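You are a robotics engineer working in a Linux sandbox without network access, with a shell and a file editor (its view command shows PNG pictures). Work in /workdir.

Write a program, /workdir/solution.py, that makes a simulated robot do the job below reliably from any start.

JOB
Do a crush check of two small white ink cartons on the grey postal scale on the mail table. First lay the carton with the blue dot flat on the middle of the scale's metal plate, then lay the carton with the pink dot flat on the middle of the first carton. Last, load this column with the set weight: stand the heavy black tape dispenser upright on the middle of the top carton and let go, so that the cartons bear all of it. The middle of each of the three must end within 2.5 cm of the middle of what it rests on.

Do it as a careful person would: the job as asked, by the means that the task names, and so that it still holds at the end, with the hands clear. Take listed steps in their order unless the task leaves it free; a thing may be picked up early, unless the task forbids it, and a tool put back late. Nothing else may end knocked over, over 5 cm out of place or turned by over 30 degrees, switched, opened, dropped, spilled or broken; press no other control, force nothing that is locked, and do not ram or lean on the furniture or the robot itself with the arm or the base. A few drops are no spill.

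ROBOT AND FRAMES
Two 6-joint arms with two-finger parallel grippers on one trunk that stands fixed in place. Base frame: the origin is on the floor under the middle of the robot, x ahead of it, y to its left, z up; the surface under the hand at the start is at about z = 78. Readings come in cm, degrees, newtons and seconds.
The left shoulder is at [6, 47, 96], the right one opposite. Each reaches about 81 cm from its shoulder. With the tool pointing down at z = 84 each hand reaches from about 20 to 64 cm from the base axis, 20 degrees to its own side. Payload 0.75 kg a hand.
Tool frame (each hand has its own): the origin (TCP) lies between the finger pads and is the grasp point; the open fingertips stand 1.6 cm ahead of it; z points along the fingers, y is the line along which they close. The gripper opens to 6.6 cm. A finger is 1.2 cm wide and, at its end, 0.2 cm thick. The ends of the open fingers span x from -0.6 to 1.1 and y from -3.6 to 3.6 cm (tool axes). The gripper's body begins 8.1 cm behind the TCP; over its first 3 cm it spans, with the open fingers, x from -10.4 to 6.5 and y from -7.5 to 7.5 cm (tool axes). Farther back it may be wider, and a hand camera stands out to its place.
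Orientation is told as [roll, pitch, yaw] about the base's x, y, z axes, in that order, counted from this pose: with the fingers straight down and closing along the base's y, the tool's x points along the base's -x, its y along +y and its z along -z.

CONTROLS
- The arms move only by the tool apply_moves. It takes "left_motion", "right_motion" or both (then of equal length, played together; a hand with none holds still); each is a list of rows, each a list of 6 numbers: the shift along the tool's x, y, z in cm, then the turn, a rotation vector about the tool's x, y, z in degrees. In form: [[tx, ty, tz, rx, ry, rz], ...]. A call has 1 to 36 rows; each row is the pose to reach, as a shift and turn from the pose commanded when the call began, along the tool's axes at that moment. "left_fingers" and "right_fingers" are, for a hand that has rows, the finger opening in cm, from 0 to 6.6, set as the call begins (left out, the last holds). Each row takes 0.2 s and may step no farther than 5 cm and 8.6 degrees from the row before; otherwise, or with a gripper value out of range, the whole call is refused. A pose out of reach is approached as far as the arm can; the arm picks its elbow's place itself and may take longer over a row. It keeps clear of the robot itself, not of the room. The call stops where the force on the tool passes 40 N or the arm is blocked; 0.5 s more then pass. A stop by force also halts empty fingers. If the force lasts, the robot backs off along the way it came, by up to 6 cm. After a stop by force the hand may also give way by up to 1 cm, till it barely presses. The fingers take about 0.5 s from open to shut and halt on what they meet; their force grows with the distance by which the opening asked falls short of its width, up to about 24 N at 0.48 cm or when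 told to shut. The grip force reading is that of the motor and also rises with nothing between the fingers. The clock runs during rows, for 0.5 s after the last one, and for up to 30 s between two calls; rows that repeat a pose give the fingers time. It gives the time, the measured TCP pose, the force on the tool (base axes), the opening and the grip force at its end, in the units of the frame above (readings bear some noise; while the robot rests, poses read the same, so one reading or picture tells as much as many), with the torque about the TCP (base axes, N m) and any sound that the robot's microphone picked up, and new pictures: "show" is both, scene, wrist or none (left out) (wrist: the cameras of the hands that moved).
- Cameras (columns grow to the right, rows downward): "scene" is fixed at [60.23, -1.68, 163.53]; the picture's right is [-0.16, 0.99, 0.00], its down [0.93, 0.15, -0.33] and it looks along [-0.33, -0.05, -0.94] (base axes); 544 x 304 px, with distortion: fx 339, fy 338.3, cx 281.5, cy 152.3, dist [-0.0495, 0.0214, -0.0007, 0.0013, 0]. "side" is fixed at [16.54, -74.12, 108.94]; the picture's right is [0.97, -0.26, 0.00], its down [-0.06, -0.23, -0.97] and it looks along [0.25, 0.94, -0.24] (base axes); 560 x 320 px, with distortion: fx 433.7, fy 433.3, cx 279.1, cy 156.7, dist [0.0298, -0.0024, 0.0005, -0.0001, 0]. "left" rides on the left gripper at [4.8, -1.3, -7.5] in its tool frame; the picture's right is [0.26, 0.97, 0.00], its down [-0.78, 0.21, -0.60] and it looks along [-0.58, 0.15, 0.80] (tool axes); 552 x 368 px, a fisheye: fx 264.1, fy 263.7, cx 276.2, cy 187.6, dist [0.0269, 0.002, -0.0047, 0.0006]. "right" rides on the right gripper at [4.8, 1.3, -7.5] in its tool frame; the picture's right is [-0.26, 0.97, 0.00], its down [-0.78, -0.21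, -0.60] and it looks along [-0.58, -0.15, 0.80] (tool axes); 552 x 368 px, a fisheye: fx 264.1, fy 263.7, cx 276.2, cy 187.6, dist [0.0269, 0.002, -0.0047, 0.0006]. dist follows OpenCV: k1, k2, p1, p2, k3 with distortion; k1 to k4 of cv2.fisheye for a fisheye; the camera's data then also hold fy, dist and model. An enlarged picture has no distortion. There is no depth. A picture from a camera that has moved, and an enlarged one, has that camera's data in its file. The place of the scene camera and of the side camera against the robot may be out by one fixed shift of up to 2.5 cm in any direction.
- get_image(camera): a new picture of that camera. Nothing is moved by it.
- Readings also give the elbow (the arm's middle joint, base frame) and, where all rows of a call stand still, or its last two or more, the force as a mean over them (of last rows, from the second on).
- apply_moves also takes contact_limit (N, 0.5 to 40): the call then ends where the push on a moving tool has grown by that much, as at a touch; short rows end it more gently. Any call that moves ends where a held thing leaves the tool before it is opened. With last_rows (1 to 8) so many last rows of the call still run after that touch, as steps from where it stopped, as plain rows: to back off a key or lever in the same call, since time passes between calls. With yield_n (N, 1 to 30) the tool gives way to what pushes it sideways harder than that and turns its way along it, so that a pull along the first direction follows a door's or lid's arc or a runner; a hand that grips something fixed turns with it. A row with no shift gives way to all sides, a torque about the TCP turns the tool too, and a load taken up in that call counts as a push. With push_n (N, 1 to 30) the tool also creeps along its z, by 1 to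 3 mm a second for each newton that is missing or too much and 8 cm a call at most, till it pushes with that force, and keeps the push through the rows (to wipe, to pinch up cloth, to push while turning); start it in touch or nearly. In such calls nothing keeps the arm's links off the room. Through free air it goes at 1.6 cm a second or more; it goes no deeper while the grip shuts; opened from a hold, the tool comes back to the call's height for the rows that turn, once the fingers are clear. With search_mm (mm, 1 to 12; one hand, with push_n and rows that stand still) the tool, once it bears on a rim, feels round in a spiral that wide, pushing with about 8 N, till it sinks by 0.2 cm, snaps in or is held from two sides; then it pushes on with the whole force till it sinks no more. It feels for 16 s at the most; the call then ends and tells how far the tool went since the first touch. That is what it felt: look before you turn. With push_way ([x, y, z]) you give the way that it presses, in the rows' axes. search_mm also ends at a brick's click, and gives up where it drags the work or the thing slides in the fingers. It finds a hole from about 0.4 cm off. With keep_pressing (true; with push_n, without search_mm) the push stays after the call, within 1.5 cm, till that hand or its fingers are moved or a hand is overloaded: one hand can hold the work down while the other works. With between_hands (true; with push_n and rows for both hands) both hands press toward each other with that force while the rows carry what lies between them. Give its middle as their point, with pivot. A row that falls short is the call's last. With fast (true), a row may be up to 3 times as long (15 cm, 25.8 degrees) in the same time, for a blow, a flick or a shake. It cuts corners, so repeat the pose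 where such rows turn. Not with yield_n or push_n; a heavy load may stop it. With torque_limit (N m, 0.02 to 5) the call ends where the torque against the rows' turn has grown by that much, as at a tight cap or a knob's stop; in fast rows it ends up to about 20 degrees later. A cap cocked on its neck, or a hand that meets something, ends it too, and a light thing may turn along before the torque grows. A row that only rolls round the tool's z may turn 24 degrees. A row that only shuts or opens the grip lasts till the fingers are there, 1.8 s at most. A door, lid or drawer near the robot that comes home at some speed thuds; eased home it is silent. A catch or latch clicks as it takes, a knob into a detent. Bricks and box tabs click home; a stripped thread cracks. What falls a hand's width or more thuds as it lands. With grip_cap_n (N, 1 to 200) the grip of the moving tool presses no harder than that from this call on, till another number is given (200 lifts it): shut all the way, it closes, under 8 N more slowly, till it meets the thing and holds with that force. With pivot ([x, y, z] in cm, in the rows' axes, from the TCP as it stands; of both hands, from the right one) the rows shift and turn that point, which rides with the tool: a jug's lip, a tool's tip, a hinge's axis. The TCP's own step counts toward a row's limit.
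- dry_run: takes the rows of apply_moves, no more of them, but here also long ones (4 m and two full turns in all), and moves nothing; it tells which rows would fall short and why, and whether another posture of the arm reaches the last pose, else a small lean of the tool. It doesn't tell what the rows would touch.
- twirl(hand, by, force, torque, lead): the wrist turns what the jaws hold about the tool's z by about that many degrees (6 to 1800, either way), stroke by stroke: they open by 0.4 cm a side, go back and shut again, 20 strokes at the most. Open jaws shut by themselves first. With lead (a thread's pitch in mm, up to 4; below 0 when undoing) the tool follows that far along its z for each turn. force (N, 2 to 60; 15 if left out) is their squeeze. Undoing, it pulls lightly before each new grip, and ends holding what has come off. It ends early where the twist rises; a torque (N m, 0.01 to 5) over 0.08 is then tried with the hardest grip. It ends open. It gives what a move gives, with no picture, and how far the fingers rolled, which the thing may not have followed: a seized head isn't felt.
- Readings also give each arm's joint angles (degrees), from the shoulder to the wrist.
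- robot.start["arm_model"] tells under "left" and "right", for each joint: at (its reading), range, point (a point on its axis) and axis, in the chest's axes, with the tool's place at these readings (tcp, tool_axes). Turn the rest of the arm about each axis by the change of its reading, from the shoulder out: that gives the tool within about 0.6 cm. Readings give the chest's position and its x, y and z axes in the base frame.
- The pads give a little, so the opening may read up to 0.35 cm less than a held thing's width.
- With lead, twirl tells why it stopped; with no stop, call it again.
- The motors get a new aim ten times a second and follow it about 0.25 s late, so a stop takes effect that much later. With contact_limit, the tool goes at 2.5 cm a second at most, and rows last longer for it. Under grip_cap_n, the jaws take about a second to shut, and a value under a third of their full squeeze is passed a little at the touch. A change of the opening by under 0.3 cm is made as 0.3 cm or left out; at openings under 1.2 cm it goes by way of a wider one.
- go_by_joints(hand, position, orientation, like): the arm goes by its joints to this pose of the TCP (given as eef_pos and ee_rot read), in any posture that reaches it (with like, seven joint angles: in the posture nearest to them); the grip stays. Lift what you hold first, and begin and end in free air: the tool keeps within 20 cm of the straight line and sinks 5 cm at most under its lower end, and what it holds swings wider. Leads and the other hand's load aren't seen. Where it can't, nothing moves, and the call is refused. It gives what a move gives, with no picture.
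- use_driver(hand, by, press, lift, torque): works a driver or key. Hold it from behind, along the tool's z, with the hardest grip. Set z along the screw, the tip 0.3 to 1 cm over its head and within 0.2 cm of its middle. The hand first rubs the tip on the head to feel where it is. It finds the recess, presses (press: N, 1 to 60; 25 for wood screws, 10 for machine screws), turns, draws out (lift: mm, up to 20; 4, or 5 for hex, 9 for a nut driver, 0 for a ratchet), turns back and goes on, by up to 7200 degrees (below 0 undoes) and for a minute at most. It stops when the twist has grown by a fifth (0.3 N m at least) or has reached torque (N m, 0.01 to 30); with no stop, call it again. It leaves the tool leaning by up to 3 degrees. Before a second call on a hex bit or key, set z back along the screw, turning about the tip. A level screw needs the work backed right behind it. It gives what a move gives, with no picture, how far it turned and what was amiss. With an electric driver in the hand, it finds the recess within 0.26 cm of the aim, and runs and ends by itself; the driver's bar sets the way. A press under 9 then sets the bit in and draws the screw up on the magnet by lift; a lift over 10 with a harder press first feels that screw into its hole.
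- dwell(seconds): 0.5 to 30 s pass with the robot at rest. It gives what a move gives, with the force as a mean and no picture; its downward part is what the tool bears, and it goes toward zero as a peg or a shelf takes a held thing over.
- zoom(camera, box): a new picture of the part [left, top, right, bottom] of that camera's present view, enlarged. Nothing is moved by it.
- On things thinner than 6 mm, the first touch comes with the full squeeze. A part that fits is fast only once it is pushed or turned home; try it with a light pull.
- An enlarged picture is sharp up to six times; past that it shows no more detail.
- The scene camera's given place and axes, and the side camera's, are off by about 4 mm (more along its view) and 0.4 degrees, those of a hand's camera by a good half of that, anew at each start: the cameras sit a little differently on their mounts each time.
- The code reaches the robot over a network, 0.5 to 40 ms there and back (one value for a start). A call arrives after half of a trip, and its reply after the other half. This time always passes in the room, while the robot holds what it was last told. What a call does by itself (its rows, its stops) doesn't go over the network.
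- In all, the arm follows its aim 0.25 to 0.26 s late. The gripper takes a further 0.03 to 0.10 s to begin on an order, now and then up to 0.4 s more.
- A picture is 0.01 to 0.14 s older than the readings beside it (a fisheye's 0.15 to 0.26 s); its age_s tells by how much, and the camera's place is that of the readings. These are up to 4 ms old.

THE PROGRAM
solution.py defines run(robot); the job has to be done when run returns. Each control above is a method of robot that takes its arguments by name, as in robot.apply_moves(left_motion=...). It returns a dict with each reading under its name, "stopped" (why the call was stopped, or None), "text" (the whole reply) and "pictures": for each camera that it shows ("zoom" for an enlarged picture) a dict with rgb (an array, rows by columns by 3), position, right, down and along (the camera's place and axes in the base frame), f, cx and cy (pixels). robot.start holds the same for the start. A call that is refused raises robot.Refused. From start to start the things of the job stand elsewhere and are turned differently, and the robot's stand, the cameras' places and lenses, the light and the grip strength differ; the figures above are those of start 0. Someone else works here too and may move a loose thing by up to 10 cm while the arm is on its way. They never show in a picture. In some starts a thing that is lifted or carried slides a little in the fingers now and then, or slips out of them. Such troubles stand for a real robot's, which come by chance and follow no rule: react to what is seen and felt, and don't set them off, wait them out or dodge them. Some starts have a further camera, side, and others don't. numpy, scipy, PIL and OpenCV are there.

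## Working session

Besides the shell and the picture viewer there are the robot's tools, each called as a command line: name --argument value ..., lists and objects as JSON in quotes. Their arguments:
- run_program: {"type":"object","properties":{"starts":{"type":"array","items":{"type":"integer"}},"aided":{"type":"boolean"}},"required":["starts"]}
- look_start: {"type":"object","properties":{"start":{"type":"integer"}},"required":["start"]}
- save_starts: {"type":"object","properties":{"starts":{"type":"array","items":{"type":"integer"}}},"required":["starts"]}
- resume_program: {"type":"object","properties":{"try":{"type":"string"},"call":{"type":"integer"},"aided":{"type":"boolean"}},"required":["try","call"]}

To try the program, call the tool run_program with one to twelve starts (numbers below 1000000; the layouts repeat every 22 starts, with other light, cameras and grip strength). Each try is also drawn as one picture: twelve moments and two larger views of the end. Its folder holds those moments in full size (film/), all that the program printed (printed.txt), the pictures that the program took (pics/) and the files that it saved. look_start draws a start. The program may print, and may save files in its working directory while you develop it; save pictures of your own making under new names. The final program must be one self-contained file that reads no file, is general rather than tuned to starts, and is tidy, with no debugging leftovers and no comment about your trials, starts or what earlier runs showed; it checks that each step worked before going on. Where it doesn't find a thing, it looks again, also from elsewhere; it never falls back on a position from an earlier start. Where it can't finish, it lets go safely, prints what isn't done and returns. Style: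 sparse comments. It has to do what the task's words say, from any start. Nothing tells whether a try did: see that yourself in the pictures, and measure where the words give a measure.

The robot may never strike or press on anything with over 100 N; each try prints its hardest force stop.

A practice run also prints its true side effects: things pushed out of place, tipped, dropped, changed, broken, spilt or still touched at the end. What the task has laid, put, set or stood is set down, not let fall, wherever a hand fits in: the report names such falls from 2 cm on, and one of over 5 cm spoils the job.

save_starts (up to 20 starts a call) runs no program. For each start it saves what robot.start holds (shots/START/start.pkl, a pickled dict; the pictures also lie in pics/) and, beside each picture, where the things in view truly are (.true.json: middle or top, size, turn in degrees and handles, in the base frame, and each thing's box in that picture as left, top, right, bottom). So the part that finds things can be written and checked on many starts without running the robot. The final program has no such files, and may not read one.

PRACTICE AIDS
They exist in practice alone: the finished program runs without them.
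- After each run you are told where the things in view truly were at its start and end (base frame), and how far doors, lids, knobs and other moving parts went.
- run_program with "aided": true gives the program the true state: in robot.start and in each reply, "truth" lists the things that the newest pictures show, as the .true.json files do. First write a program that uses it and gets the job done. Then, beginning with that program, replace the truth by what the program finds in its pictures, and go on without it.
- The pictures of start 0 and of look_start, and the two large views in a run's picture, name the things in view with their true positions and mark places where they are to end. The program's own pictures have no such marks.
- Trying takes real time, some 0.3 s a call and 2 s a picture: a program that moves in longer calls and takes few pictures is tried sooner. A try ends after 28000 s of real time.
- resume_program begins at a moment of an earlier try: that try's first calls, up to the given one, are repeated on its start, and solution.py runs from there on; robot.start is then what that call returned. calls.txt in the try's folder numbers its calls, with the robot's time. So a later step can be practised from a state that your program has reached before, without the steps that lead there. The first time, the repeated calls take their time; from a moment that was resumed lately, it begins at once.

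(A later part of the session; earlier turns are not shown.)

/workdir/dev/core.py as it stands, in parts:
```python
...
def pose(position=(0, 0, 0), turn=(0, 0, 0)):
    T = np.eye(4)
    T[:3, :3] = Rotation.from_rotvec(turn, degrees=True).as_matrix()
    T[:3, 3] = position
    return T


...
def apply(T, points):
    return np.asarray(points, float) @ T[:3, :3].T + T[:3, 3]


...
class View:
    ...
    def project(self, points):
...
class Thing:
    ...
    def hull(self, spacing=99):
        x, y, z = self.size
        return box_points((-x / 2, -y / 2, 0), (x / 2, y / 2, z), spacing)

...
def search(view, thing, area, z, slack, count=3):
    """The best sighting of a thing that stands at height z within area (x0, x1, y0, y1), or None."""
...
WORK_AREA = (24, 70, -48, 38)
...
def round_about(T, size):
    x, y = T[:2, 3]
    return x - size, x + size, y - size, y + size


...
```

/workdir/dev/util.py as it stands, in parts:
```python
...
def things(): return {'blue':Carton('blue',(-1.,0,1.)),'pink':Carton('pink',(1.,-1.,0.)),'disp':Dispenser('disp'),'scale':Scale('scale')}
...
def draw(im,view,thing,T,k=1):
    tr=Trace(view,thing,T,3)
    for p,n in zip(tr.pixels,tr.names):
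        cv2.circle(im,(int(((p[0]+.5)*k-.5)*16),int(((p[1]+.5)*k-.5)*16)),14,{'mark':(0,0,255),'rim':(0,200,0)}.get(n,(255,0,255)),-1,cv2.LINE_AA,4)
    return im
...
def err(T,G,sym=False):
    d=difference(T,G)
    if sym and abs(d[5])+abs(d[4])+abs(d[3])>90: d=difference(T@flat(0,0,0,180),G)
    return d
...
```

```bash
cd /workdir/dev; cat > data.py <<'E'
from util import *
import os
def load(pattern='010_*'):
    out=[]
    for f in sorted(glob.glob(f'/workdir/runs/{pattern}/data.pkl'),key=lambda f:int(f.split('start')[1].split('/')[0])):
        s=int(f.split('start')[1].split('/')[0])
        for i,d in enumerate(pickle.load(open(f,'rb'))):
            d['view'].rgb=d['view'].rgb.astype(np.float32); d['id']=f'{s}.{i}'; d['start']=s; out.append(d)
    return out
def bgr(v,k=1): return cv2.resize(np.clip(v.rgb[:,:,::-1],0,255).astype(np.uint8),None,fx=k,fy=k,interpolation=cv2.INTER_CUBIC)
def crop(v,th,T,size=380,pad=25,show=True):
    p=v.project(apply(T,th.hull())); lo=np.clip(p.min(0)-pad,0,None).astype(int); hi=(p.max(0)+pad).astype(int)
    k=min(4,size/max(hi-lo)); im=bgr(v,k)
    if show: draw(im,v,th,T,k)
    return im[int(lo[1]*k):int(hi[1]*k),int(lo[0]*k):int(hi[0]*k)][:size,:size].copy()
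E
cat > t_sc.py <<'E'
from data import *
D=load()
for s in sorted({d['start'] for d in D}):
    out=f'{s:2d}'
    for k,th in things().items():
        rs=[(search(d['view'],th,WORK_AREA,78,(5,5,.7,.7,.7,20)),d) for d in D if d['start']==s and d['kind']=='scene']
        rs=[(r,d) for r,d in rs if r and r.shown>.5]
        if not rs: out+=f' | {k} None'; continue
        r,d=max(rs,key=lambda p:p[0].quality*p[0].shown)
        e=err(r.pose,d['truth'][k],k in('blue','pink')); out+=f' | {k[0]} {e[0]:5.1f}{e[1]:5.1f}{e[2]:5.1f}{e[5]:4.0f} q{r.mark:.2f} {r.rim:.2f}'
    print(out,D[0]['view'].rgb.shape)
E
python t_sc.py; cat > t_wr.py <<'E'
from data import *
D=load()
for kind in sys.argv[1:]:
  for d in D:
    if d['kind']!=kind: continue
    k=d['target']; th=things()[k]; G=d['truth'][k]
    r=search(d['view'],th,round_about(G@pose((-12*(k=='scale'),0,0)),14),78,(5,5,1.5,3,3,20))
    if r is None: print(kind,d['id'],k,None); continue
    print(kind,d['id'],d['side'][0],k,err(r.pose,G,k in('blue','pink')).round(1),f'm{r.mark:.2f} r{r.rim:.2f} s{r.shown:.2f}')
E
python t_wr.py plate hover
```

```text
 2 | b  33.5-21.6 -0.2  89 q0.59 0.49 | p  -1.8  0.7  1.0  -0 q1.00 1.00 | d  -1.3 -0.2 -0.2   3 q0.86 0.57 | s  -1.9  0.8  1.2  -0 q1.00 1.00 (307, 544, 3)
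 4 | b  -1.1 -1.8  0.6   0 q0.44 0.99 | p  -0.8 -1.7  0.5   0 q1.00 1.00 | d  -0.4 -2.3 -0.3   2 q0.89 0.62 | s  -1.1 -1.4  1.0   0 q1.00 1.00 (307, 544, 3)
 6 | b  -0.0  1.4 -0.1   0 q0.75 1.00 | p   0.1  1.4 -0.2   0 q1.00 1.00 | d   0.3  1.3 -0.4   1 q0.98 0.62 | s   0.2  1.6 -0.6  -0 q1.00 0.97 (307, 544, 3)
11 | b  -1.8 -0.4  0.0 -83 q0.85 0.56 | p  -1.3 -0.2  0.3   0 q1.00 1.00 | d  -0.0 -0.4 -0.1  -1 q0.86 0.66 | s  -1.5 -0.0  0.2   0 q1.00 0.99 (307, 544, 3)
12 | b  19.3-12.7  0.0  20 q0.54 0.50 | p   0.5 -2.5  0.3  -0 q1.00 1.00 | d  -1.7 -3.1 -0.2   1 q0.76 0.66 | s   0.6 -2.3  0.5  -0 q1.00 1.00 (307, 544, 3)
17 | b  -0.5 -1.1 -0.1 -78 q0.81 0.50 | p  -0.1 -1.1  0.4  -0 q1.00 0.86 | d  -0.3 -1.6 -0.2   2 q0.96 0.64 | s  -0.2 -1.0  1.1  -0 q1.00 0.97 (307, 544, 3)
19 | b  -1.2  1.0  0.7   0 q0.54 1.00 | p  -0.9  1.0  0.9   0 q1.00 1.00 | d  -2.2  0.3 -0.4   0 q0.90 0.68 | s  -0.8  1.0  1.5   0 q1.00 0.94 (307, 544, 3)
31 | b   2.0 -0.7  0.6  -0 q0.73 0.86 | p   2.3 -0.9  0.8  -0 q1.00 1.00 | d   2.0 -1.0  0.2   1 q0.96 0.62 | s   2.1 -0.5  1.5  -0 q0.95 0.84 (307, 544, 3)
34 | b  -1.9  0.5  0.4  -0 q0.48 1.00 | p  -1.8  0.4  0.1  -0 q1.00 1.00 | d  -1.7  0.2 -0.3   2 q0.95 0.73 | s  -1.8  0.6 -0.6   0 q1.00 0.89 (307, 544, 3)
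37 | b   1.6 -0.4  0.1 -79 q0.79 0.49 | p   1.8 -0.3  0.7  -0 q1.00 1.00 | d   4.6 -0.6 -0.0-174 q0.79 0.52 | s   1.6 -0.1  1.2   0 q1.00 0.99 (307, 544, 3)
plate 2.3 l scale [-0.3  1.7 -0.6  1.3  1.3  4.2] m0.86 r0.99 s0.86
plate 4.3 l scale [-0.8 -0.2 -0.7 -2.6  1.5  4.3] m0.86 r0.92 s0.87
plate 6.3 l scale [ 1.1  0.4 -0.1  3.4 -2.8 -2.3] m0.86 r0.97 s0.81
plate 11.3 l scale [-0.4  1.2 -0.7  1.4  1.6  1.5] m0.86 r0.96 s0.88
plate 12.3 l scale [-0.3 -0.9 -0.4 -1.8  0.3  0.9] m0.86 r0.94 s0.88
plate 17.3 l scale [ -25.6   -1.6    0.2   -2.5   -1.6 -174.8] m0.86 r0.72 s0.69
plate 19.3 l scale [-25.1   0.5  -0.2   2.1   1.5 177.4] m0.86 r0.69 s0.70
plate 31.3 l scale [-0.6  0.9 -0.6 -1.5  0.9  7.5] m0.86 r0.91 s0.85
plate 34.3 l scale [-0.2 -0.8 -0.4 -1.7 -0.1  0.9] m0.86 r0.87 s0.88
plate 37.3 l scale [-25.5   0.2   0.6   5.9  -0.  178.5] m0.86 r0.66 s0.70
hover 2.5 l blue [ 0.5  0.6 -0.1 -0.9  0.9  4. ] m1.00 r0.97 s0.79
hover 2.7 r pink [ 0.2 -0.8 -0.1  0.   2.4 -0.2] m1.00 r0.96 s0.61
hover 2.9 r disp [-0.7 -0.3 -0.4  1.1  1.6  0.6] m0.98 r0.84 s0.75
hover 4.5 l blue [ -0.6   0.1  -0.6  -2.2   1.  -57.8] m1.00 r0.37 s0.77
hover 4.7 l pink [ -0.5  -0.1  -0.4  -4.   -0.1 -79.9] m1.00 r0.48 s0.80
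hover 4.9 r disp [-0.1  0.9 -0.1  0.5 -1.1  2.3] m1.00 r0.86 s0.64
hover 6.5 r blue [-0.3  0.9  0.2  1.7  0.3  1.2] m1.00 r0.86 s0.98
hover 6.7 r blue [-0.4  0.8  0.1  1.3  0.6  1.1] m1.00 r0.85 s0.98
hover 6.9 r blue [-0.4  0.9  0.1  1.2  0.   1.1] m1.00 r0.89 s0.97
hover 11.5 r blue [-0.2  1.1  0.1  1.8 -0.5 -0.3] m1.00 r0.99 s0.79
hover 11.7 r pink [-0.2  0.9  0.3  0.9 -0.7 -0.7] m1.00 r1.00 s0.71
hover 11.9 r disp [ 0.5  0.6 -0.1  0.5 -1.7 -0.6] m0.92 r0.97 s0.78
hover 12.5 l blue [-0.6 -0.5 -0.2 -1.8  1.7  0.6] m1.00 r0.96 s0.75
hover 12.7 l pink [-0.3 -0.6 -0.  -2.2  0.9  0.2] m1.00 r1.00 s0.95
hover 12.9 r disp [ 0.7  0.4 -0.1 -1.4 -2.2 -0.4] m0.86 r0.99 s0.78
hover 17.5 r blue [ 0.2 -0.5 -0.  -2.3  0.7  3.3] m0.98 r0.96 s0.88
hover 17.7 r pink [ 0.  -0.5 -0.2 -3.3  0.8  3. ] m1.00 r0.87 s0.51
hover 17.9 r blue [ 5.   3.7  0.3 -0.5  0.8 64.6] m0.41 r0.46 s0.71
hover 19.5 r blue [-0.1 -0.1 -0.1  0.9  0.8  2. ] m1.00 r0.86 s0.87
hover 19.7 r pink [ 0.3 -0.   0.1 -0.7 -0.3  2. ] m1.00 r0.98 s0.71
hover 19.9 r blue [-0.2 -0.1 -0.1 -0.5  1.8  1.6] m1.00 r0.87 s0.84
hover 31.5 l blue [-0.3 -0.2 -0.5 -4.3  2.3  6.1] m1.00 r0.93 s0.84
hover 31.7 r pink [ 0.4  0.4  0.2 -1.7 -1.7 -0.9] m1.00 r0.99 s0.82
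hover 31.9 r blue [ 0.6  0.7  0.4  0.9 -2.8 -1. ] m0.90 r0.92 s0.92
hover 34.5 l blue [-0.5 -0.4 -0.3 -1.6  1.6  0.5] m1.00 r0.92 s0.75
hover 34.7 l pink [-0.3 -0.5 -0.  -2.1  0.8  0.1] m1.00 r0.99 s1.00
hover 34.9 r disp [ 0.7  0.4 -0.1 -1.3 -1.6 -0.5] m0.82 r0.99 s0.79
hover 37.5 r blue [ 0.5 -0.1  0.1 -1.5 -1.1  2.1] m1.00 r0.93 s0.91
hover 37.7 r pink [ 0.3 -0.5 -0.4 -2.7 -0.6  1.9] m1.00 r0.97 s0.74
hover 37.9 r blue [ 0.4  0.1 -0.3 -1.1 -1.4  2.4] m0.79 r0.90 s0.85
```

```bash
cd /workdir; ls; ls src dev; wc -l src/*.py; cat dev/build.sh; cat src/a_geom.py src/b_view.py src/c_things.py
```

```text
dev
pics
runs
shots
solution.py
src
start0
dev:
__pycache__
build.sh
cam.py
collect.py
core.py
data.py
dviews.pkl
exp.py
kin.py
lib0.py
m1.png
m2.png
mont.py
mp.py
src_ctx1
summ.py
t0.py
t1.py
t2.py
t3.py
t4.py
t5.py
t6.py
t_lay.py
t_plan.py
t_sc.py
t_scene.py
t_wr.py
util.py
wrap.py

src:
a_geom.py
b_view.py
c_things.py
d_find.py
e_arm.py
f_plan.py
g_job.py
  112 src/a_geom.py
   75 src/b_view.py
  208 src/c_things.py
  158 src/d_find.py
  271 src/e_arm.py
  156 src/f_plan.py
  319 src/g_job.py
 1299 total
cd /workdir/src; cat [a-z]_*.py > ../dev/core.py
"""Crush check: stack two ink cartons on the postal scale and load them with the tape dispenser.

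Lengths are in cm, angles in degrees, poses are 4x4 matrices. The frame of a thing has its
origin under its middle, x along its length and z up.
"""
import copy

import cv2
import numpy as np
from scipy.spatial.transform import Rotation

TABLE = 78.0
UP = np.array([0.0, 0.0, 1.0])
TOOL_DOWN = np.diag([-1.0, 1.0, -1.0, 1.0])


# ---------------------------------------------------------------- geometry

def pose(position=(0, 0, 0), turn=(0, 0, 0)):
    T = np.eye(4)
    T[:3, :3] = Rotation.from_rotvec(turn, degrees=True).as_matrix()
    T[:3, 3] = position
    return T


def flat(x, y, z, yaw):
    return pose((x, y, z), (0, 0, yaw))


def raised(T, height):
    return pose((0, 0, height)) @ T


def inv(T):
    return np.linalg.inv(T)


def apply(T, points):
    return np.asarray(points, float) @ T[:3, :3].T + T[:3, 3]


def unit(v):
    return v / (np.linalg.norm(v, axis=-1, keepdims=True) + 1e-12)


def turn_of(R):
    return Rotation.from_matrix(R[:3, :3]).as_rotvec(degrees=True)


def yaw_of(T):
    return np.degrees(np.arctan2(T[1, 0], T[0, 0]))


def tilt_of(T):
    return np.degrees(np.arccos(np.clip(T[2, 2], -1, 1)))


def levelled(T, z=None):
    return flat(T[0, 3], T[1, 3], T[2, 3] if z is None else z, yaw_of(T))


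def apart(A, B):
    return np.linalg.norm(A[:2, 3] - B[:2, 3])


def nudged(T, step):
    """T shifted by step[:3] and turned about its own origin by step[3:], in base axes."""
    N = pose(turn=step[3:]) @ T
    N[:3, 3] = T[:3, 3] + step[:3]
    return N


def difference(A, B):
    """The step for which nudged(B, step) is A."""
    return np.r_[A[:3, 3] - B[:3, 3], turn_of(A[:3, :3] @ B[:3, :3].T)]


def between(A, B, shares):
    step = difference(B, A)
    return [nudged(A, step * share) for share in shares]


def wrapped(angle, period=360):
    return (angle + period / 2) % period - period / 2


def box_points(low, high, spacing=1.3):
    axes = [np.linspace(a, b, int((b - a) / spacing) + 2) for a, b in zip(low, high)]
    grid = np.stack(np.meshgrid(*axes), -1).reshape(-1, 3)
    return grid[box_distance(grid, low, high) > -1e-6]


def box_distance(points, low, high):
    d = np.maximum(np.asarray(low) - points, points - np.asarray(high))
    return np.linalg.norm(np.maximum(d, 0), axis=-1) + np.minimum(d.max(-1), 0)


def along(corners, spacing):
    """Evenly spaced points of a polyline, and its tangents there."""
    corners = np.asarray(corners, float)
    points, tangents = [], []
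    for a, b in zip(corners[:-1], corners[1:]):
        n = max(1, round(np.linalg.norm(b - a) / spacing))
        points.append(a + (b - a) * ((np.arange(n) + 0.5) / n)[:, None])
        tangents.append(np.tile(unit(b - a), (n, 1)))
    return np.vstack(points), np.vstack(tangents)


def rectangle(x0, x1, y0, y1, z):
    return [(x0, y0, z), (x1, y0, z), (x1, y1, z), (x0, y1, z), (x0, y0, z)]


# ---------------------------------------------------------------- pictures

class View:
    """A picture with its camera."""

    def __init__(self, picture):
        self.rgb = np.asarray(picture["rgb"], np.float32)
        u, _, v = np.linalg.svd(np.array([picture[k] for k in ("right", "down", "along")], float).T)
        self.axes, self.position = u @ v, np.array(picture["position"], float)
        self.focal = np.array([picture["f"], picture.get("fy", picture["f"])])
        self.centre = np.array([picture["cx"], picture["cy"]])
        self.fisheye = picture.get("model") == "fisheye"
        self.dist = np.array(picture.get("dist", np.zeros(5)), float)
        self.open = np.zeros(self.rgb.shape[:2], np.uint8)
        self.open[3:-3, 3:-3] = 1
        if self.fisheye:
            v, u = np.indices(self.open.shape)
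            self.open[np.hypot(u - self.centre[0], v - self.centre[1]) > 1.07 * self.focal[0]] = 0
        grey = self.rgb.mean(-1)
        light = self.rgb[(grey > np.percentile(grey, 70)) & (self.rgb.max(-1) < 254)]
        if len(light) > 500:
            white = np.median(light, 0)
            self.rgb = self.rgb * (white.mean() / white).astype(np.float32)

    def project(self, points):
        x, y, z = np.moveaxis((np.asarray(points, float) - self.position) @ self.axes, -1, 0)
        if self.fisheye:
            r = np.hypot(x, y) + 1e-9
            t = np.minimum(np.arctan2(r, z), 1.5)
            gain = t * np.polyval(np.r_[self.dist[3::-1], 1], t * t) / r
            return np.stack([x * gain, y * gain], -1) * self.focal + self.centre
        z = np.maximum(z, 0.1)
        x, y = np.clip(x / z, -3, 3), np.clip(y / z, -3, 3)
        k1, k2, p1, p2, k3 = self.dist
        r2 = x * x + y * y
        gain = 1 + r2 * (k1 + r2 * (k2 + r2 * k3))
        return np.stack([x * gain + 2 * p1 * x * y + p2 * (r2 + 2 * x * x),
                         y * gain + 2 * p2 * x * y + p1 * (r2 + 2 * y * y)], -1) * self.focal + self.centre

    def colours(self, pixels):
        return cv2.remap(self.rgb, pixels.astype(np.float32), None, cv2.INTER_LINEAR, borderMode=cv2.BORDER_REPLICATE)

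    def shows(self, pixels):
        u, v = np.moveaxis(np.rint(pixels).astype(int), -1, 0)
        return self.open[np.clip(v, 0, self.open.shape[0] - 1), np.clip(u, 0, self.open.shape[1] - 1)] > 0

    def hide(self, corners, margin=4):
        """Leave out the part of the picture that a convex body covers."""
        corners = np.asarray(corners, float)
        t = np.linspace(0, 1, 5)[:, None, None, None]
        pixels = self.project((corners[:, None] * t + corners[None] * (1 - t)).reshape(-1, 3))
        hull = cv2.convexHull(np.rint(pixels).astype(np.int32))
        cv2.fillConvexPoly(self.open, hull, 0)
        cv2.polylines(self.open, [hull], True, 0, 2 * margin)

    def without(self, bodies):
        view = copy.copy(self)
        view.open = self.open.copy()
        for corners in bodies:
            view.hide(corners)
        return view

    def move(self, T):
        self.axes, self.position = T[:3, :3] @ self.axes, apply(T, self.position)

    def box_round(self, points, margin=12):
        pixels = self.project(points)
        size = self.open.shape[::-1]
        box = np.clip([pixels.min(0) - margin, pixels.max(0) + margin], 0, size).astype(int)
        return box.ravel().tolist() if (box[1] - box[0]).min() > 20 else None

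    def pixels_per_cm(self, point):
        return self.focal[0] / np.linalg.norm(point - self.position)


# ---------------------------------------------------------------- the things

ANY = (0.0, 0.0, 0.0)
DARKER = (-1 / 3, -1 / 3, -1 / 3)
LIGHTER = (1 / 3, 1 / 3, 1 / 3)
YELLOWER = (0.5, 0.5, -1.0)


class Edges:
    """Points on edges of a thing; `inner` is the colour that the inner side has more of."""

    def __init__(self, name, points, tangents, outward, inner, weight=1.0):
        self.name, self.points, self.tangents, self.outward = name, points, tangents, outward
        self.inner, self.weight = inner, weight

    def only(self, keep):
        return Edges(self.name, self.points[keep], self.tangents[keep], self.outward[keep], self.inner, self.weight)


def painted(name, corners, spacing, inner, weight=1.0):
    """The border of a patch on a top face, given anticlockwise."""
    points, tangents = along(corners, spacing)
    return Edges(name, points, tangents, np.cross(tangents, UP), inner, weight)


class Thing:
    """A known shape. `pose` is where it was last seen."""

    def __init__(self, name):
        self.name, self.pose = name, None

    def clear(self, points, eye):
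        """Whether the lines of sight through the points miss the thing."""
        steps = np.sinh(np.linspace(-3, 3, 31))
        return self.distance(points[:, None] + unit(points - eye)[:, None] * steps[:, None]).min(1) > 0

    def outline(self, name, lines, radius, eye, inner, weight=1.0, knobs=()):
        """The parts of rounded edges and corners (knobs) that stand against the background."""
        points, tangents = (np.vstack(part) for part in zip(*(along(line, 0.5) for line in lines)))
        across = np.abs((unit(points - eye) * tangents).sum(1)) < 0.85
        points, side = points[across], unit(np.cross(tangents, points - eye))[across]
        points, outward = np.vstack([points, points]), np.vstack([side, -side])
        for knob in knobs:
            a = np.arange(12)[:, None] * np.pi / 6
            u = unit(np.cross(knob - eye, (0.3, 0.9, 0.1)))
            outward = np.vstack([outward, u * np.cos(a) + np.cross(unit(knob - eye), u) * np.sin(a)])
            points = np.vstack([points, np.tile(knob, (12, 1))])
        points = points + radius * outward
        edges = Edges(name, points, np.cross(outward, unit(points - eye)), outward, inner, weight)
        return edges.only(self.clear(points + 0.08 * outward, eye))

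    def hull(self, spacing=99):
        x, y, z = self.size
        return box_points((-x / 2, -y / 2, 0), (x / 2, y / 2, z), spacing)

    def top(self):
        return self.pose @ pose((0, 0, self.size[2]))

    def under(self, point):
        return (abs(apply(inv(self.pose), point)[:2]) < np.array(self.size[:2]) / 2).all()


class Dot:
    """The coloured dot of a carton by itself."""

    def __init__(self, colour):
        a = np.linspace(0, 2 * np.pi, 49)
        self.circle = painted("mark", np.c_[1.8 * np.cos(a), 1.8 * np.sin(a), np.full(49, 2.4)], 1, colour)

    def edges(self, eye):
        return [self.circle]


class Carton(Thing):
    size = (9.0, 6.0, 2.4)
    mark_height = 2.4
    look_height = 3.0
    holds = [(x, z, pitch, 0.25 * abs(x) + (z - 0.6) + ((pitch - 18) / 20) ** 2)
             for x in (0, -1, -2, 1, 2) for z in (0.6, 1.0) for pitch in (10, 20, 28, 35)]

    def __init__(self, name, colour):
        super().__init__(name)
        self.colour, self.dot = colour, Dot(colour)

    def distance(self, points):
        return box_distance(points, (-4.5, -3, 0), (4.5, 3, 2.4))

    def edges(self, eye):
        foot = [rectangle(-4.5, 4.5, -3, 3, 0)]
        return [self.dot.circle,
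                painted("rim", rectangle(-4.5, 4.5, -3, 3, 2.4), 0.35, ANY),
                self.outline("foot", foot, 0, eye, ANY, 0.2)]

    def likeness(self, plan):
        """How much each place of a plan view looks like the thing, and how it would be turned."""
        colour = plan.rgb @ np.float32(self.colour)
        grey = plan.rgb.mean(-1)
        disc = plan.mean(colour, lambda x, y: np.hypot(x, y) < 1.45)
        ring = [lambda x, y, a=a: (abs(np.hypot(x, y) - 2.45) < 0.3) & (np.cos(np.arctan2(y, x) - a) > 0.8)
                for a in np.arange(6) * np.pi / 3]
        around = np.sort([plan.mean(colour, part) for part in ring], 0)
        light = np.sort([plan.mean(grey, part) for part in ring], 0)[1]
        darker = light > plan.mean(grey, lambda x, y: np.hypot(x, y) < 1.45)
        return (disc - around[-2] - 0.5 * (around[-2] - around[1])) / (light + 60) * darker, None


class Dispenser(Thing):
    size = (15.0, 5.8, 7.2)
    mark_height = 6.5
    look_height = 5.5
    holds = [(x, z, pitch, 1.2 * abs(x - 0.4) + 0.4 * abs(z - 1.5) + 0.03 * abs(pitch - 12))
             for x in (0.4, -0.4, 1.2) for z in (1.5, 2.0) for pitch in (4, 12, 20, 28, 35)]
    half, rounding = 2.88, 0.5
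    wall = np.array([(-7.0, 0.5), (-7.0, 2.26), (-6.5, 3.07), (-5.2, 3.86), (-4.0, 4.56), (-3.2, 4.71),
                     (-2.4, 4.41), (-1.4, 3.96), (-0.3, 3.43), (1.0, 3.08), (2.3, 2.92), (3.7, 2.82),
                     (5.0, 3.3), (5.75, 4.3), (6.15, 5.25), (7.0, 5.25), (7.0, 0.5)])
    roll = (-2.75, 3.89, 3.33)
    tape_end = (6.6, 5.8)
    tape_half = 0.99

    def distance(self, points):
        x, y, z = np.moveaxis(points, -1, 0)
        top = self.wall[1:-1]
        slope = np.interp(x, (top[1:, 0] + top[:-1, 0]) / 2, np.diff(top[:, 1]) / np.diff(top[:, 0]))
        above = (z - np.interp(x, *top.T)) / np.hypot(1, slope)
        r = self.rounding
        d = np.stack([abs(x) - self.wall[-1, 0], abs(y) - self.half + r, np.maximum(above, self.wall[0, 1] - z)], -1)
        body = np.linalg.norm(np.maximum(d, 0), axis=-1) + np.minimum(d.max(-1), 0) - r
        from_hub = np.hypot(x - self.roll[0], z - self.roll[1])
        roll = np.maximum(from_hub - self.roll[2], abs(y) - self.tape_half)
        hub = np.maximum(from_hub - 1.5, abs(y) - 2.3)
        return np.minimum(body, np.minimum(roll, hub))

    def edges(self, eye):
        side = self.half - self.rounding
        loop = np.vstack([self.wall, self.wall[:1]])
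        lines = [np.insert(loop, 1, y, axis=1) for y in (-side, side)]
        lines += [[(x, -side, z), (x, side, z)] for x, z in self.wall[[0, -1]]]
        knobs = [np.array([x, y, z]) for x, z in self.wall[[0, 1, 2, -3, -2, -1]] for y in (-side, side)]
        (cx, cz, r), (ex, ez), h = self.roll, self.tape_end, self.tape_half
        leaves = np.arctan2(ez - cz, ex - cx) + np.arccos(r / np.hypot(ex - cx, ez - cz))
        a = np.linspace(leaves, 3.0, 14)
        path = np.vstack([[ex, ez], np.c_[cx + r * np.cos(a), cz + r * np.sin(a)]])
        tape = []
        for s in (-1, 1):
            points, tangents = along(np.insert(path, 1, s * h, axis=1), 0.35)
            sight = unit(points - eye)
            facing = (np.cross(tangents, (0, 1, 0)) * sight).sum(1) > 0.2
            beside = points[:, [0, 2]] + sight[:, [0, 2]] * (0.3 / np.maximum(abs(sight[:, 1:2]), 0.1))
            on_roll = (s * sight[:, 1] < 0.02) & (np.hypot(*(beside - (cx, cz)).T) < r + 0.7)
            outward = np.tile((0.0, s, 0.0), (len(points), 1))
            tape.append(Edges("mark", points, tangents, outward, YELLOWER).only(facing & ~on_roll))
        end = painted("end", [(ex, -0.8 * h, ez), (ex, 0.8 * h, ez)], 0.25, YELLOWER)
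        away = np.array([cx - eye[0], cz - eye[2]])
        back = np.arctan2(-away[1], -away[0]) + np.arccos(min(1.0, r / np.linalg.norm(away)))
        out = np.tile((np.cos(back), 0.0, np.sin(back)), (6, 1))
        limb = np.c_[np.full(6, cx), np.linspace(-0.8 * h, 0.8 * h, 6), np.full(6, cz)] + r * out
        limb = Edges("end", limb, np.tile((0.0, 1.0, 0.0), (6, 1)), out, YELLOWER).only(out[:, 0] < -0.3)
        return tape + [end, limb, self.outline("rim", lines, self.rounding, eye, DARKER, 0.7, knobs)]

    def likeness(self, plan):
        yellow = plan.rgb @ np.float32(YELLOWER)
        grey = plan.rgb.mean(-1)

        def score(yaw):
            def part(image, x0, x1, y0, y1):
                return plan.mean(image, lambda x, y: (x > x0) & (x < x1) & (y > y0) & (y < y1), yaw)
            strip = np.minimum(part(yellow, -5, 0, -0.7, 0.7), part(yellow, 0, 5, -0.7, 0.7))
            light = part(grey, -5, 5, -0.7, 0.7)
            flanks = [(-5, 5, -2.3, -1.3), (-5, 5, 1.3, 2.3)]
            beside = np.maximum(*(part(yellow, *f) for f in flanks))
            dark = np.minimum(*(part(grey, *f) for f in flanks))
            return (strip - beside) / (light + 60) * np.clip(3 * (1 - dark / (light + 1)), 0, 1)

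        return plan.best_turn(score, np.arange(0, 180, 9))


class Scale(Thing):
    """Its origin lies under the middle of the plate, with the panel toward -x."""
    size = (18.0, 20.0, 4.4)
    mark_height = 3.1
    display = (-13.45, -10.95, -3.2, 3.2)

    def distance(self, points):
        body = box_distance(points, (-14.3, -9.3, 0.7), (8.3, 9.3, 2.3)) - 0.7
        buttons = box_distance(points, (-13.7, -9, 2), (-10.7, 9, 4))
        return np.min([body, buttons, box_distance(points, (-9, -10, 3.9), (9, 10, 4.4))], 0)

    def edges(self, eye):
        lines = [rectangle(-14.3, 8.3, -9.3, 9.3, z) for z in (0.7, 2.3)]
        return [painted("mark", rectangle(*self.display, self.mark_height), 0.4, LIGHTER),
                painted("rim", rectangle(-9, 9, -10, 10, 4.4), 0.8, ANY),
                self.outline("foot", lines, 0.7, eye, DARKER, 0.3)]

    def likeness(self, plan):
        grey = np.log(plan.rgb.mean(-1) + 15)

        def score(yaw):
            def part(x0, x1, y0, y1):
                return plan.mean(grey, lambda x, y: (x > x0) & (x < x1) & (y > y0) & (y < y1), yaw)
            lit = np.minimum(part(-1, 1, -2.9, 0), part(-1, 1, 0, 2.9))
            panel = np.max([part(-2.3, -1.5, -3, 3), part(1.5, 2.3, -3, 3),
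                            part(-1.2, 1.2, -4.5, -3.5), part(-1.2, 1.2, 3.5, 4.5)], 0)
            return lit - panel

        return plan.best_turn(score, np.arange(0, 180, 9))
```

```bash
cd /workdir; cat src/d_find.py
```

```text
# ---------------------------------------------------------------- finding things

class Plan:
    """A view resampled on a level plane, as seen from straight above."""
    cell = 0.25

    def __init__(self, view, z, area):
        self.xs, self.ys = np.arange(area[0], area[1], self.cell), np.arange(area[2], area[3], self.cell)
        x, y = np.meshgrid(self.xs, self.ys, indexing="ij")
        pixels = view.project(np.stack([x, y, np.full_like(x, z)], -1))
        self.rgb, self.seen = view.colours(pixels), view.shows(pixels)

    def mean(self, image, inside, yaw=0.0):
        x, y = np.mgrid[-24:25, -24:25] * self.cell
        c, s = np.cos(np.radians(yaw)), np.sin(np.radians(yaw))
        kernel = inside(c * x + s * y, c * y - s * x).astype(np.float32)
        return cv2.filter2D(image, -1, kernel / kernel.sum())

    @staticmethod
    def best_turn(score, yaws):
        scores = np.array([score(yaw) for yaw in yaws])
        return scores.max(0), yaws[scores.argmax(0)]

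    def peaks(self, score, count, least):
        score = np.where(self.seen, score, -1).astype(np.float32)
        for _ in range(count):
            i, j = np.unravel_index(score.argmax(), score.shape)
            if score[i, j] < least:
                return
            yield i, j
            cv2.circle(score, (int(j), int(i)), int(4 / self.cell), -1, -1)


class Trace:
    """The edges of a thing at a pose, with the picture's contrast across them."""

    def __init__(self, view, thing, T, reach):
        groups = thing.edges(apply(inv(T), view.position))

        def joined(value):
            return np.concatenate([value(g) for g in groups])

        points = joined(lambda g: g.points)
        pixels = view.project(apply(T, points))
        ahead = view.project(apply(T, points + 0.05 * joined(lambda g: g.tangents))) - pixels
        out = view.project(apply(T, points + 0.05 * joined(lambda g: g.outward))) - pixels
        ahead = unit(ahead)
        normals = ahead[:, ::-1] * (1, -1)
        normals *= np.sign((normals * out).sum(1))[:, None]
        keep = view.shows(pixels)
        self.all_names = joined(lambda g: np.full(len(g.points), g.name))
        self.names, self.points, self.pixels, self.normals = (a[keep] for a in (self.all_names, points, pixels, normals))
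        self.weights = joined(lambda g: np.full(len(g.points), g.weight))[keep]
        if not keep.any():
            return
        inner = joined(lambda g: np.tile(g.inner, (len(g.points), 1)))[keep]
        self.offsets = np.arange(-np.ceil(reach) - 1, np.ceil(reach) + 1.1, 0.5)
        across = self.pixels[:, None] + self.normals[:, None] * self.offsets[:, None]
        colours = np.mean([view.colours(across + k * ahead[keep][:, None]) for k in (-2, -1, 0, 1, 2)], 0)
        step = colours[:, :-4] - colours[:, 4:]
        self.offsets = self.offsets[2:-2]
        signed = (step * inner[:, None]).sum(-1)
        contrast = np.where(inner.any(1)[:, None], signed, np.linalg.norm(step, axis=-1) / 1.7)
        self.contrast = contrast / (colours.mean((1, 2))[:, None] + 60) * view.shows(across[:, 2:-2])

    def nearest(self, reach):
        """Offset and contrast of the most likely edge across each point."""
        c = self.contrast
        peak = (c[:, 1:-1] >= c[:, :-2]) & (c[:, 1:-1] >= c[:, 2:])
        merit = np.sqrt(np.maximum(c[:, 1:-1], 0)) * peak * np.exp(-0.7 * (self.offsets[1:-1] / reach) ** 2)
        rows, k = np.arange(len(c)), merit.argmax(1) + 1
        a, b, d = c[rows, k - 1], c[rows, k], c[rows, k + 1]
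        fine = np.clip(0.25 * (d - a) / (2 * b - a - d + 1e-9), -0.5, 0.5)
        return self.offsets[k] + fine, b * (merit.max(1) > 0)


class Sighting:
    """A fitted pose, with the share of the thing's edges that the picture bears out."""

    def __init__(self, view, thing, T):
        self.pose = T
        near = max(1.0, 0.07 * view.pixels_per_cm(T[:3, 3]))
        trace = Trace(view, thing, T, 3 * near)
        self.quality = self.mark = self.rim = self.shown = 0.0
        if len(trace.points) < 20:
            return
        offsets, contrast = trace.nearest(3 * near)
        good = (abs(offsets) < near) * np.clip(contrast / 0.02, 0, 1)
        self.mark, self.rim = (good[trace.names == n].sum() / max(12, (trace.names == n).sum()) for n in ("mark", "rim"))
        self.shown = len(trace.points) / len(trace.all_names)
        self.quality = self.mark * self.rim


def fit(view, thing, start, prior, slack, reaches=(0.9, 0.7, 0.5, 0.35, 0.25, 0.15, 0.15)):
    """Pull the pose onto the picture's edges. `slack` is how far each of its six values may leave the prior."""
    T = start
    for reach in reaches:
        reach = max(2.0, reach * view.pixels_per_cm(T[:3, 3]))
        trace = Trace(view, thing, T, reach)
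        if len(trace.points) < 20:
            break
        offsets, contrast = trace.nearest(reach)
        trust = trace.weights * np.clip(contrast / 0.05, 0, 1)
        moved = [view.project(apply(nudged(T, 0.01 * e), trace.points)) - trace.pixels for e in np.eye(6)]
        J = np.stack([(m * trace.normals).sum(1) / 0.01 for m in moved], 1)
        hold = 1 / np.square(slack)
        step = np.zeros(6)
        for width in (0.6, 0.4, 0.3, 0.25):
            w = trust / (1 + ((offsets - J @ step) / (width * reach)) ** 2) ** 2 / max(1.0, reach / 3) ** 2
            step = np.linalg.solve((J.T * w) @ J + np.diag(hold), (J.T * w) @ offsets + hold * difference(prior, T))
        T = nudged(T, step)
    return Sighting(view, thing, T)


def carton_turns(view, carton, x, y, z):
    """The likeliest yaws of a carton whose dot is at (x, y), from its rim and its line of print."""
    yaws = np.arange(0, 360, 3)
    rim = painted("rim", rectangle(-4.5, 4.5, -3, 3, 2.4), 0.3, ANY)
    line = np.linspace((3.35, -2.3, 2.4), (3.35, 2.3, 2.4), 30)
    scores = []
    for yaw in yaws:
        T = flat(x, y, z, yaw)
        pixels = view.project(apply(T, rim.points[:, None] + rim.outward[:, None] * np.linspace(-0.45, 0.45, 7)[:, None]))
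        c = np.log(view.colours(pixels) + 30)
        steps = np.minimum(np.linalg.norm(c[:, 2:] - c[:, :-2], axis=-1), 0.25) * view.shows(pixels[:, 3:4])
        rows = np.log(view.colours(view.project(apply(T, line + np.array([[[-0.75, 0, 0]], [[0, 0, 0]], [[0.7, 0, 0]]])))) + 30)
        before, text, after = rows.mean((1, 2))
        scores.append(np.mean([part.mean(0).max() for part in np.array_split(steps, 10)])
                      + 0.7 * np.clip(min(before, after) - text, 0, 0.25))
    scores = np.maximum(scores[:60], scores[60:])
    tops = np.flatnonzero((scores >= np.roll(scores, 1)) & (scores >= np.roll(scores, -1)))
    return yaws[tops[np.argsort(-scores[tops])][:2]]


def search(view, thing, area, z, slack, count=3):
    """The best sighting of a thing that stands at height z within area (x0, x1, y0, y1), or None."""
    plan = Plan(view, z + thing.mark_height, area)
    score, yaws = thing.likeness(plan)
    best = None
    for i, j in plan.peaks(score, count, max(0.012, 0.3 * (score * plan.seen).max())):
        x, y = plan.xs[i], plan.ys[j]
        if isinstance(thing, Carton):
            start = flat(x, y, z, 0)
            dot = fit(view, thing.dot, start, start, (3, 3, slack[2], 0.1, 0.1, 0.1), (1.0, 0.6, 0.3))
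            if dot.mark < 0.4:
                continue
            starts = [flat(*dot.pose[:3, 3], yaw) for yaw in carton_turns(view, thing, *dot.pose[:3, 3])]
        elif isinstance(thing, Scale):
            starts = [flat(x, y, z, yaws[i, j] + half) @ pose((12.2, 0, 0)) for half in (0, 180)]
        else:
            starts = [flat(x, y, z, yaws[i, j] + half) @ pose((s, 0, 0)) for half in (0, 180) for s in (-0.9, 0.5)]
        for start in starts:
            seen = fit(view, thing, start, levelled(start, z), slack)
            if best is None or seen.quality > best.quality:
                best = seen
    return best
```

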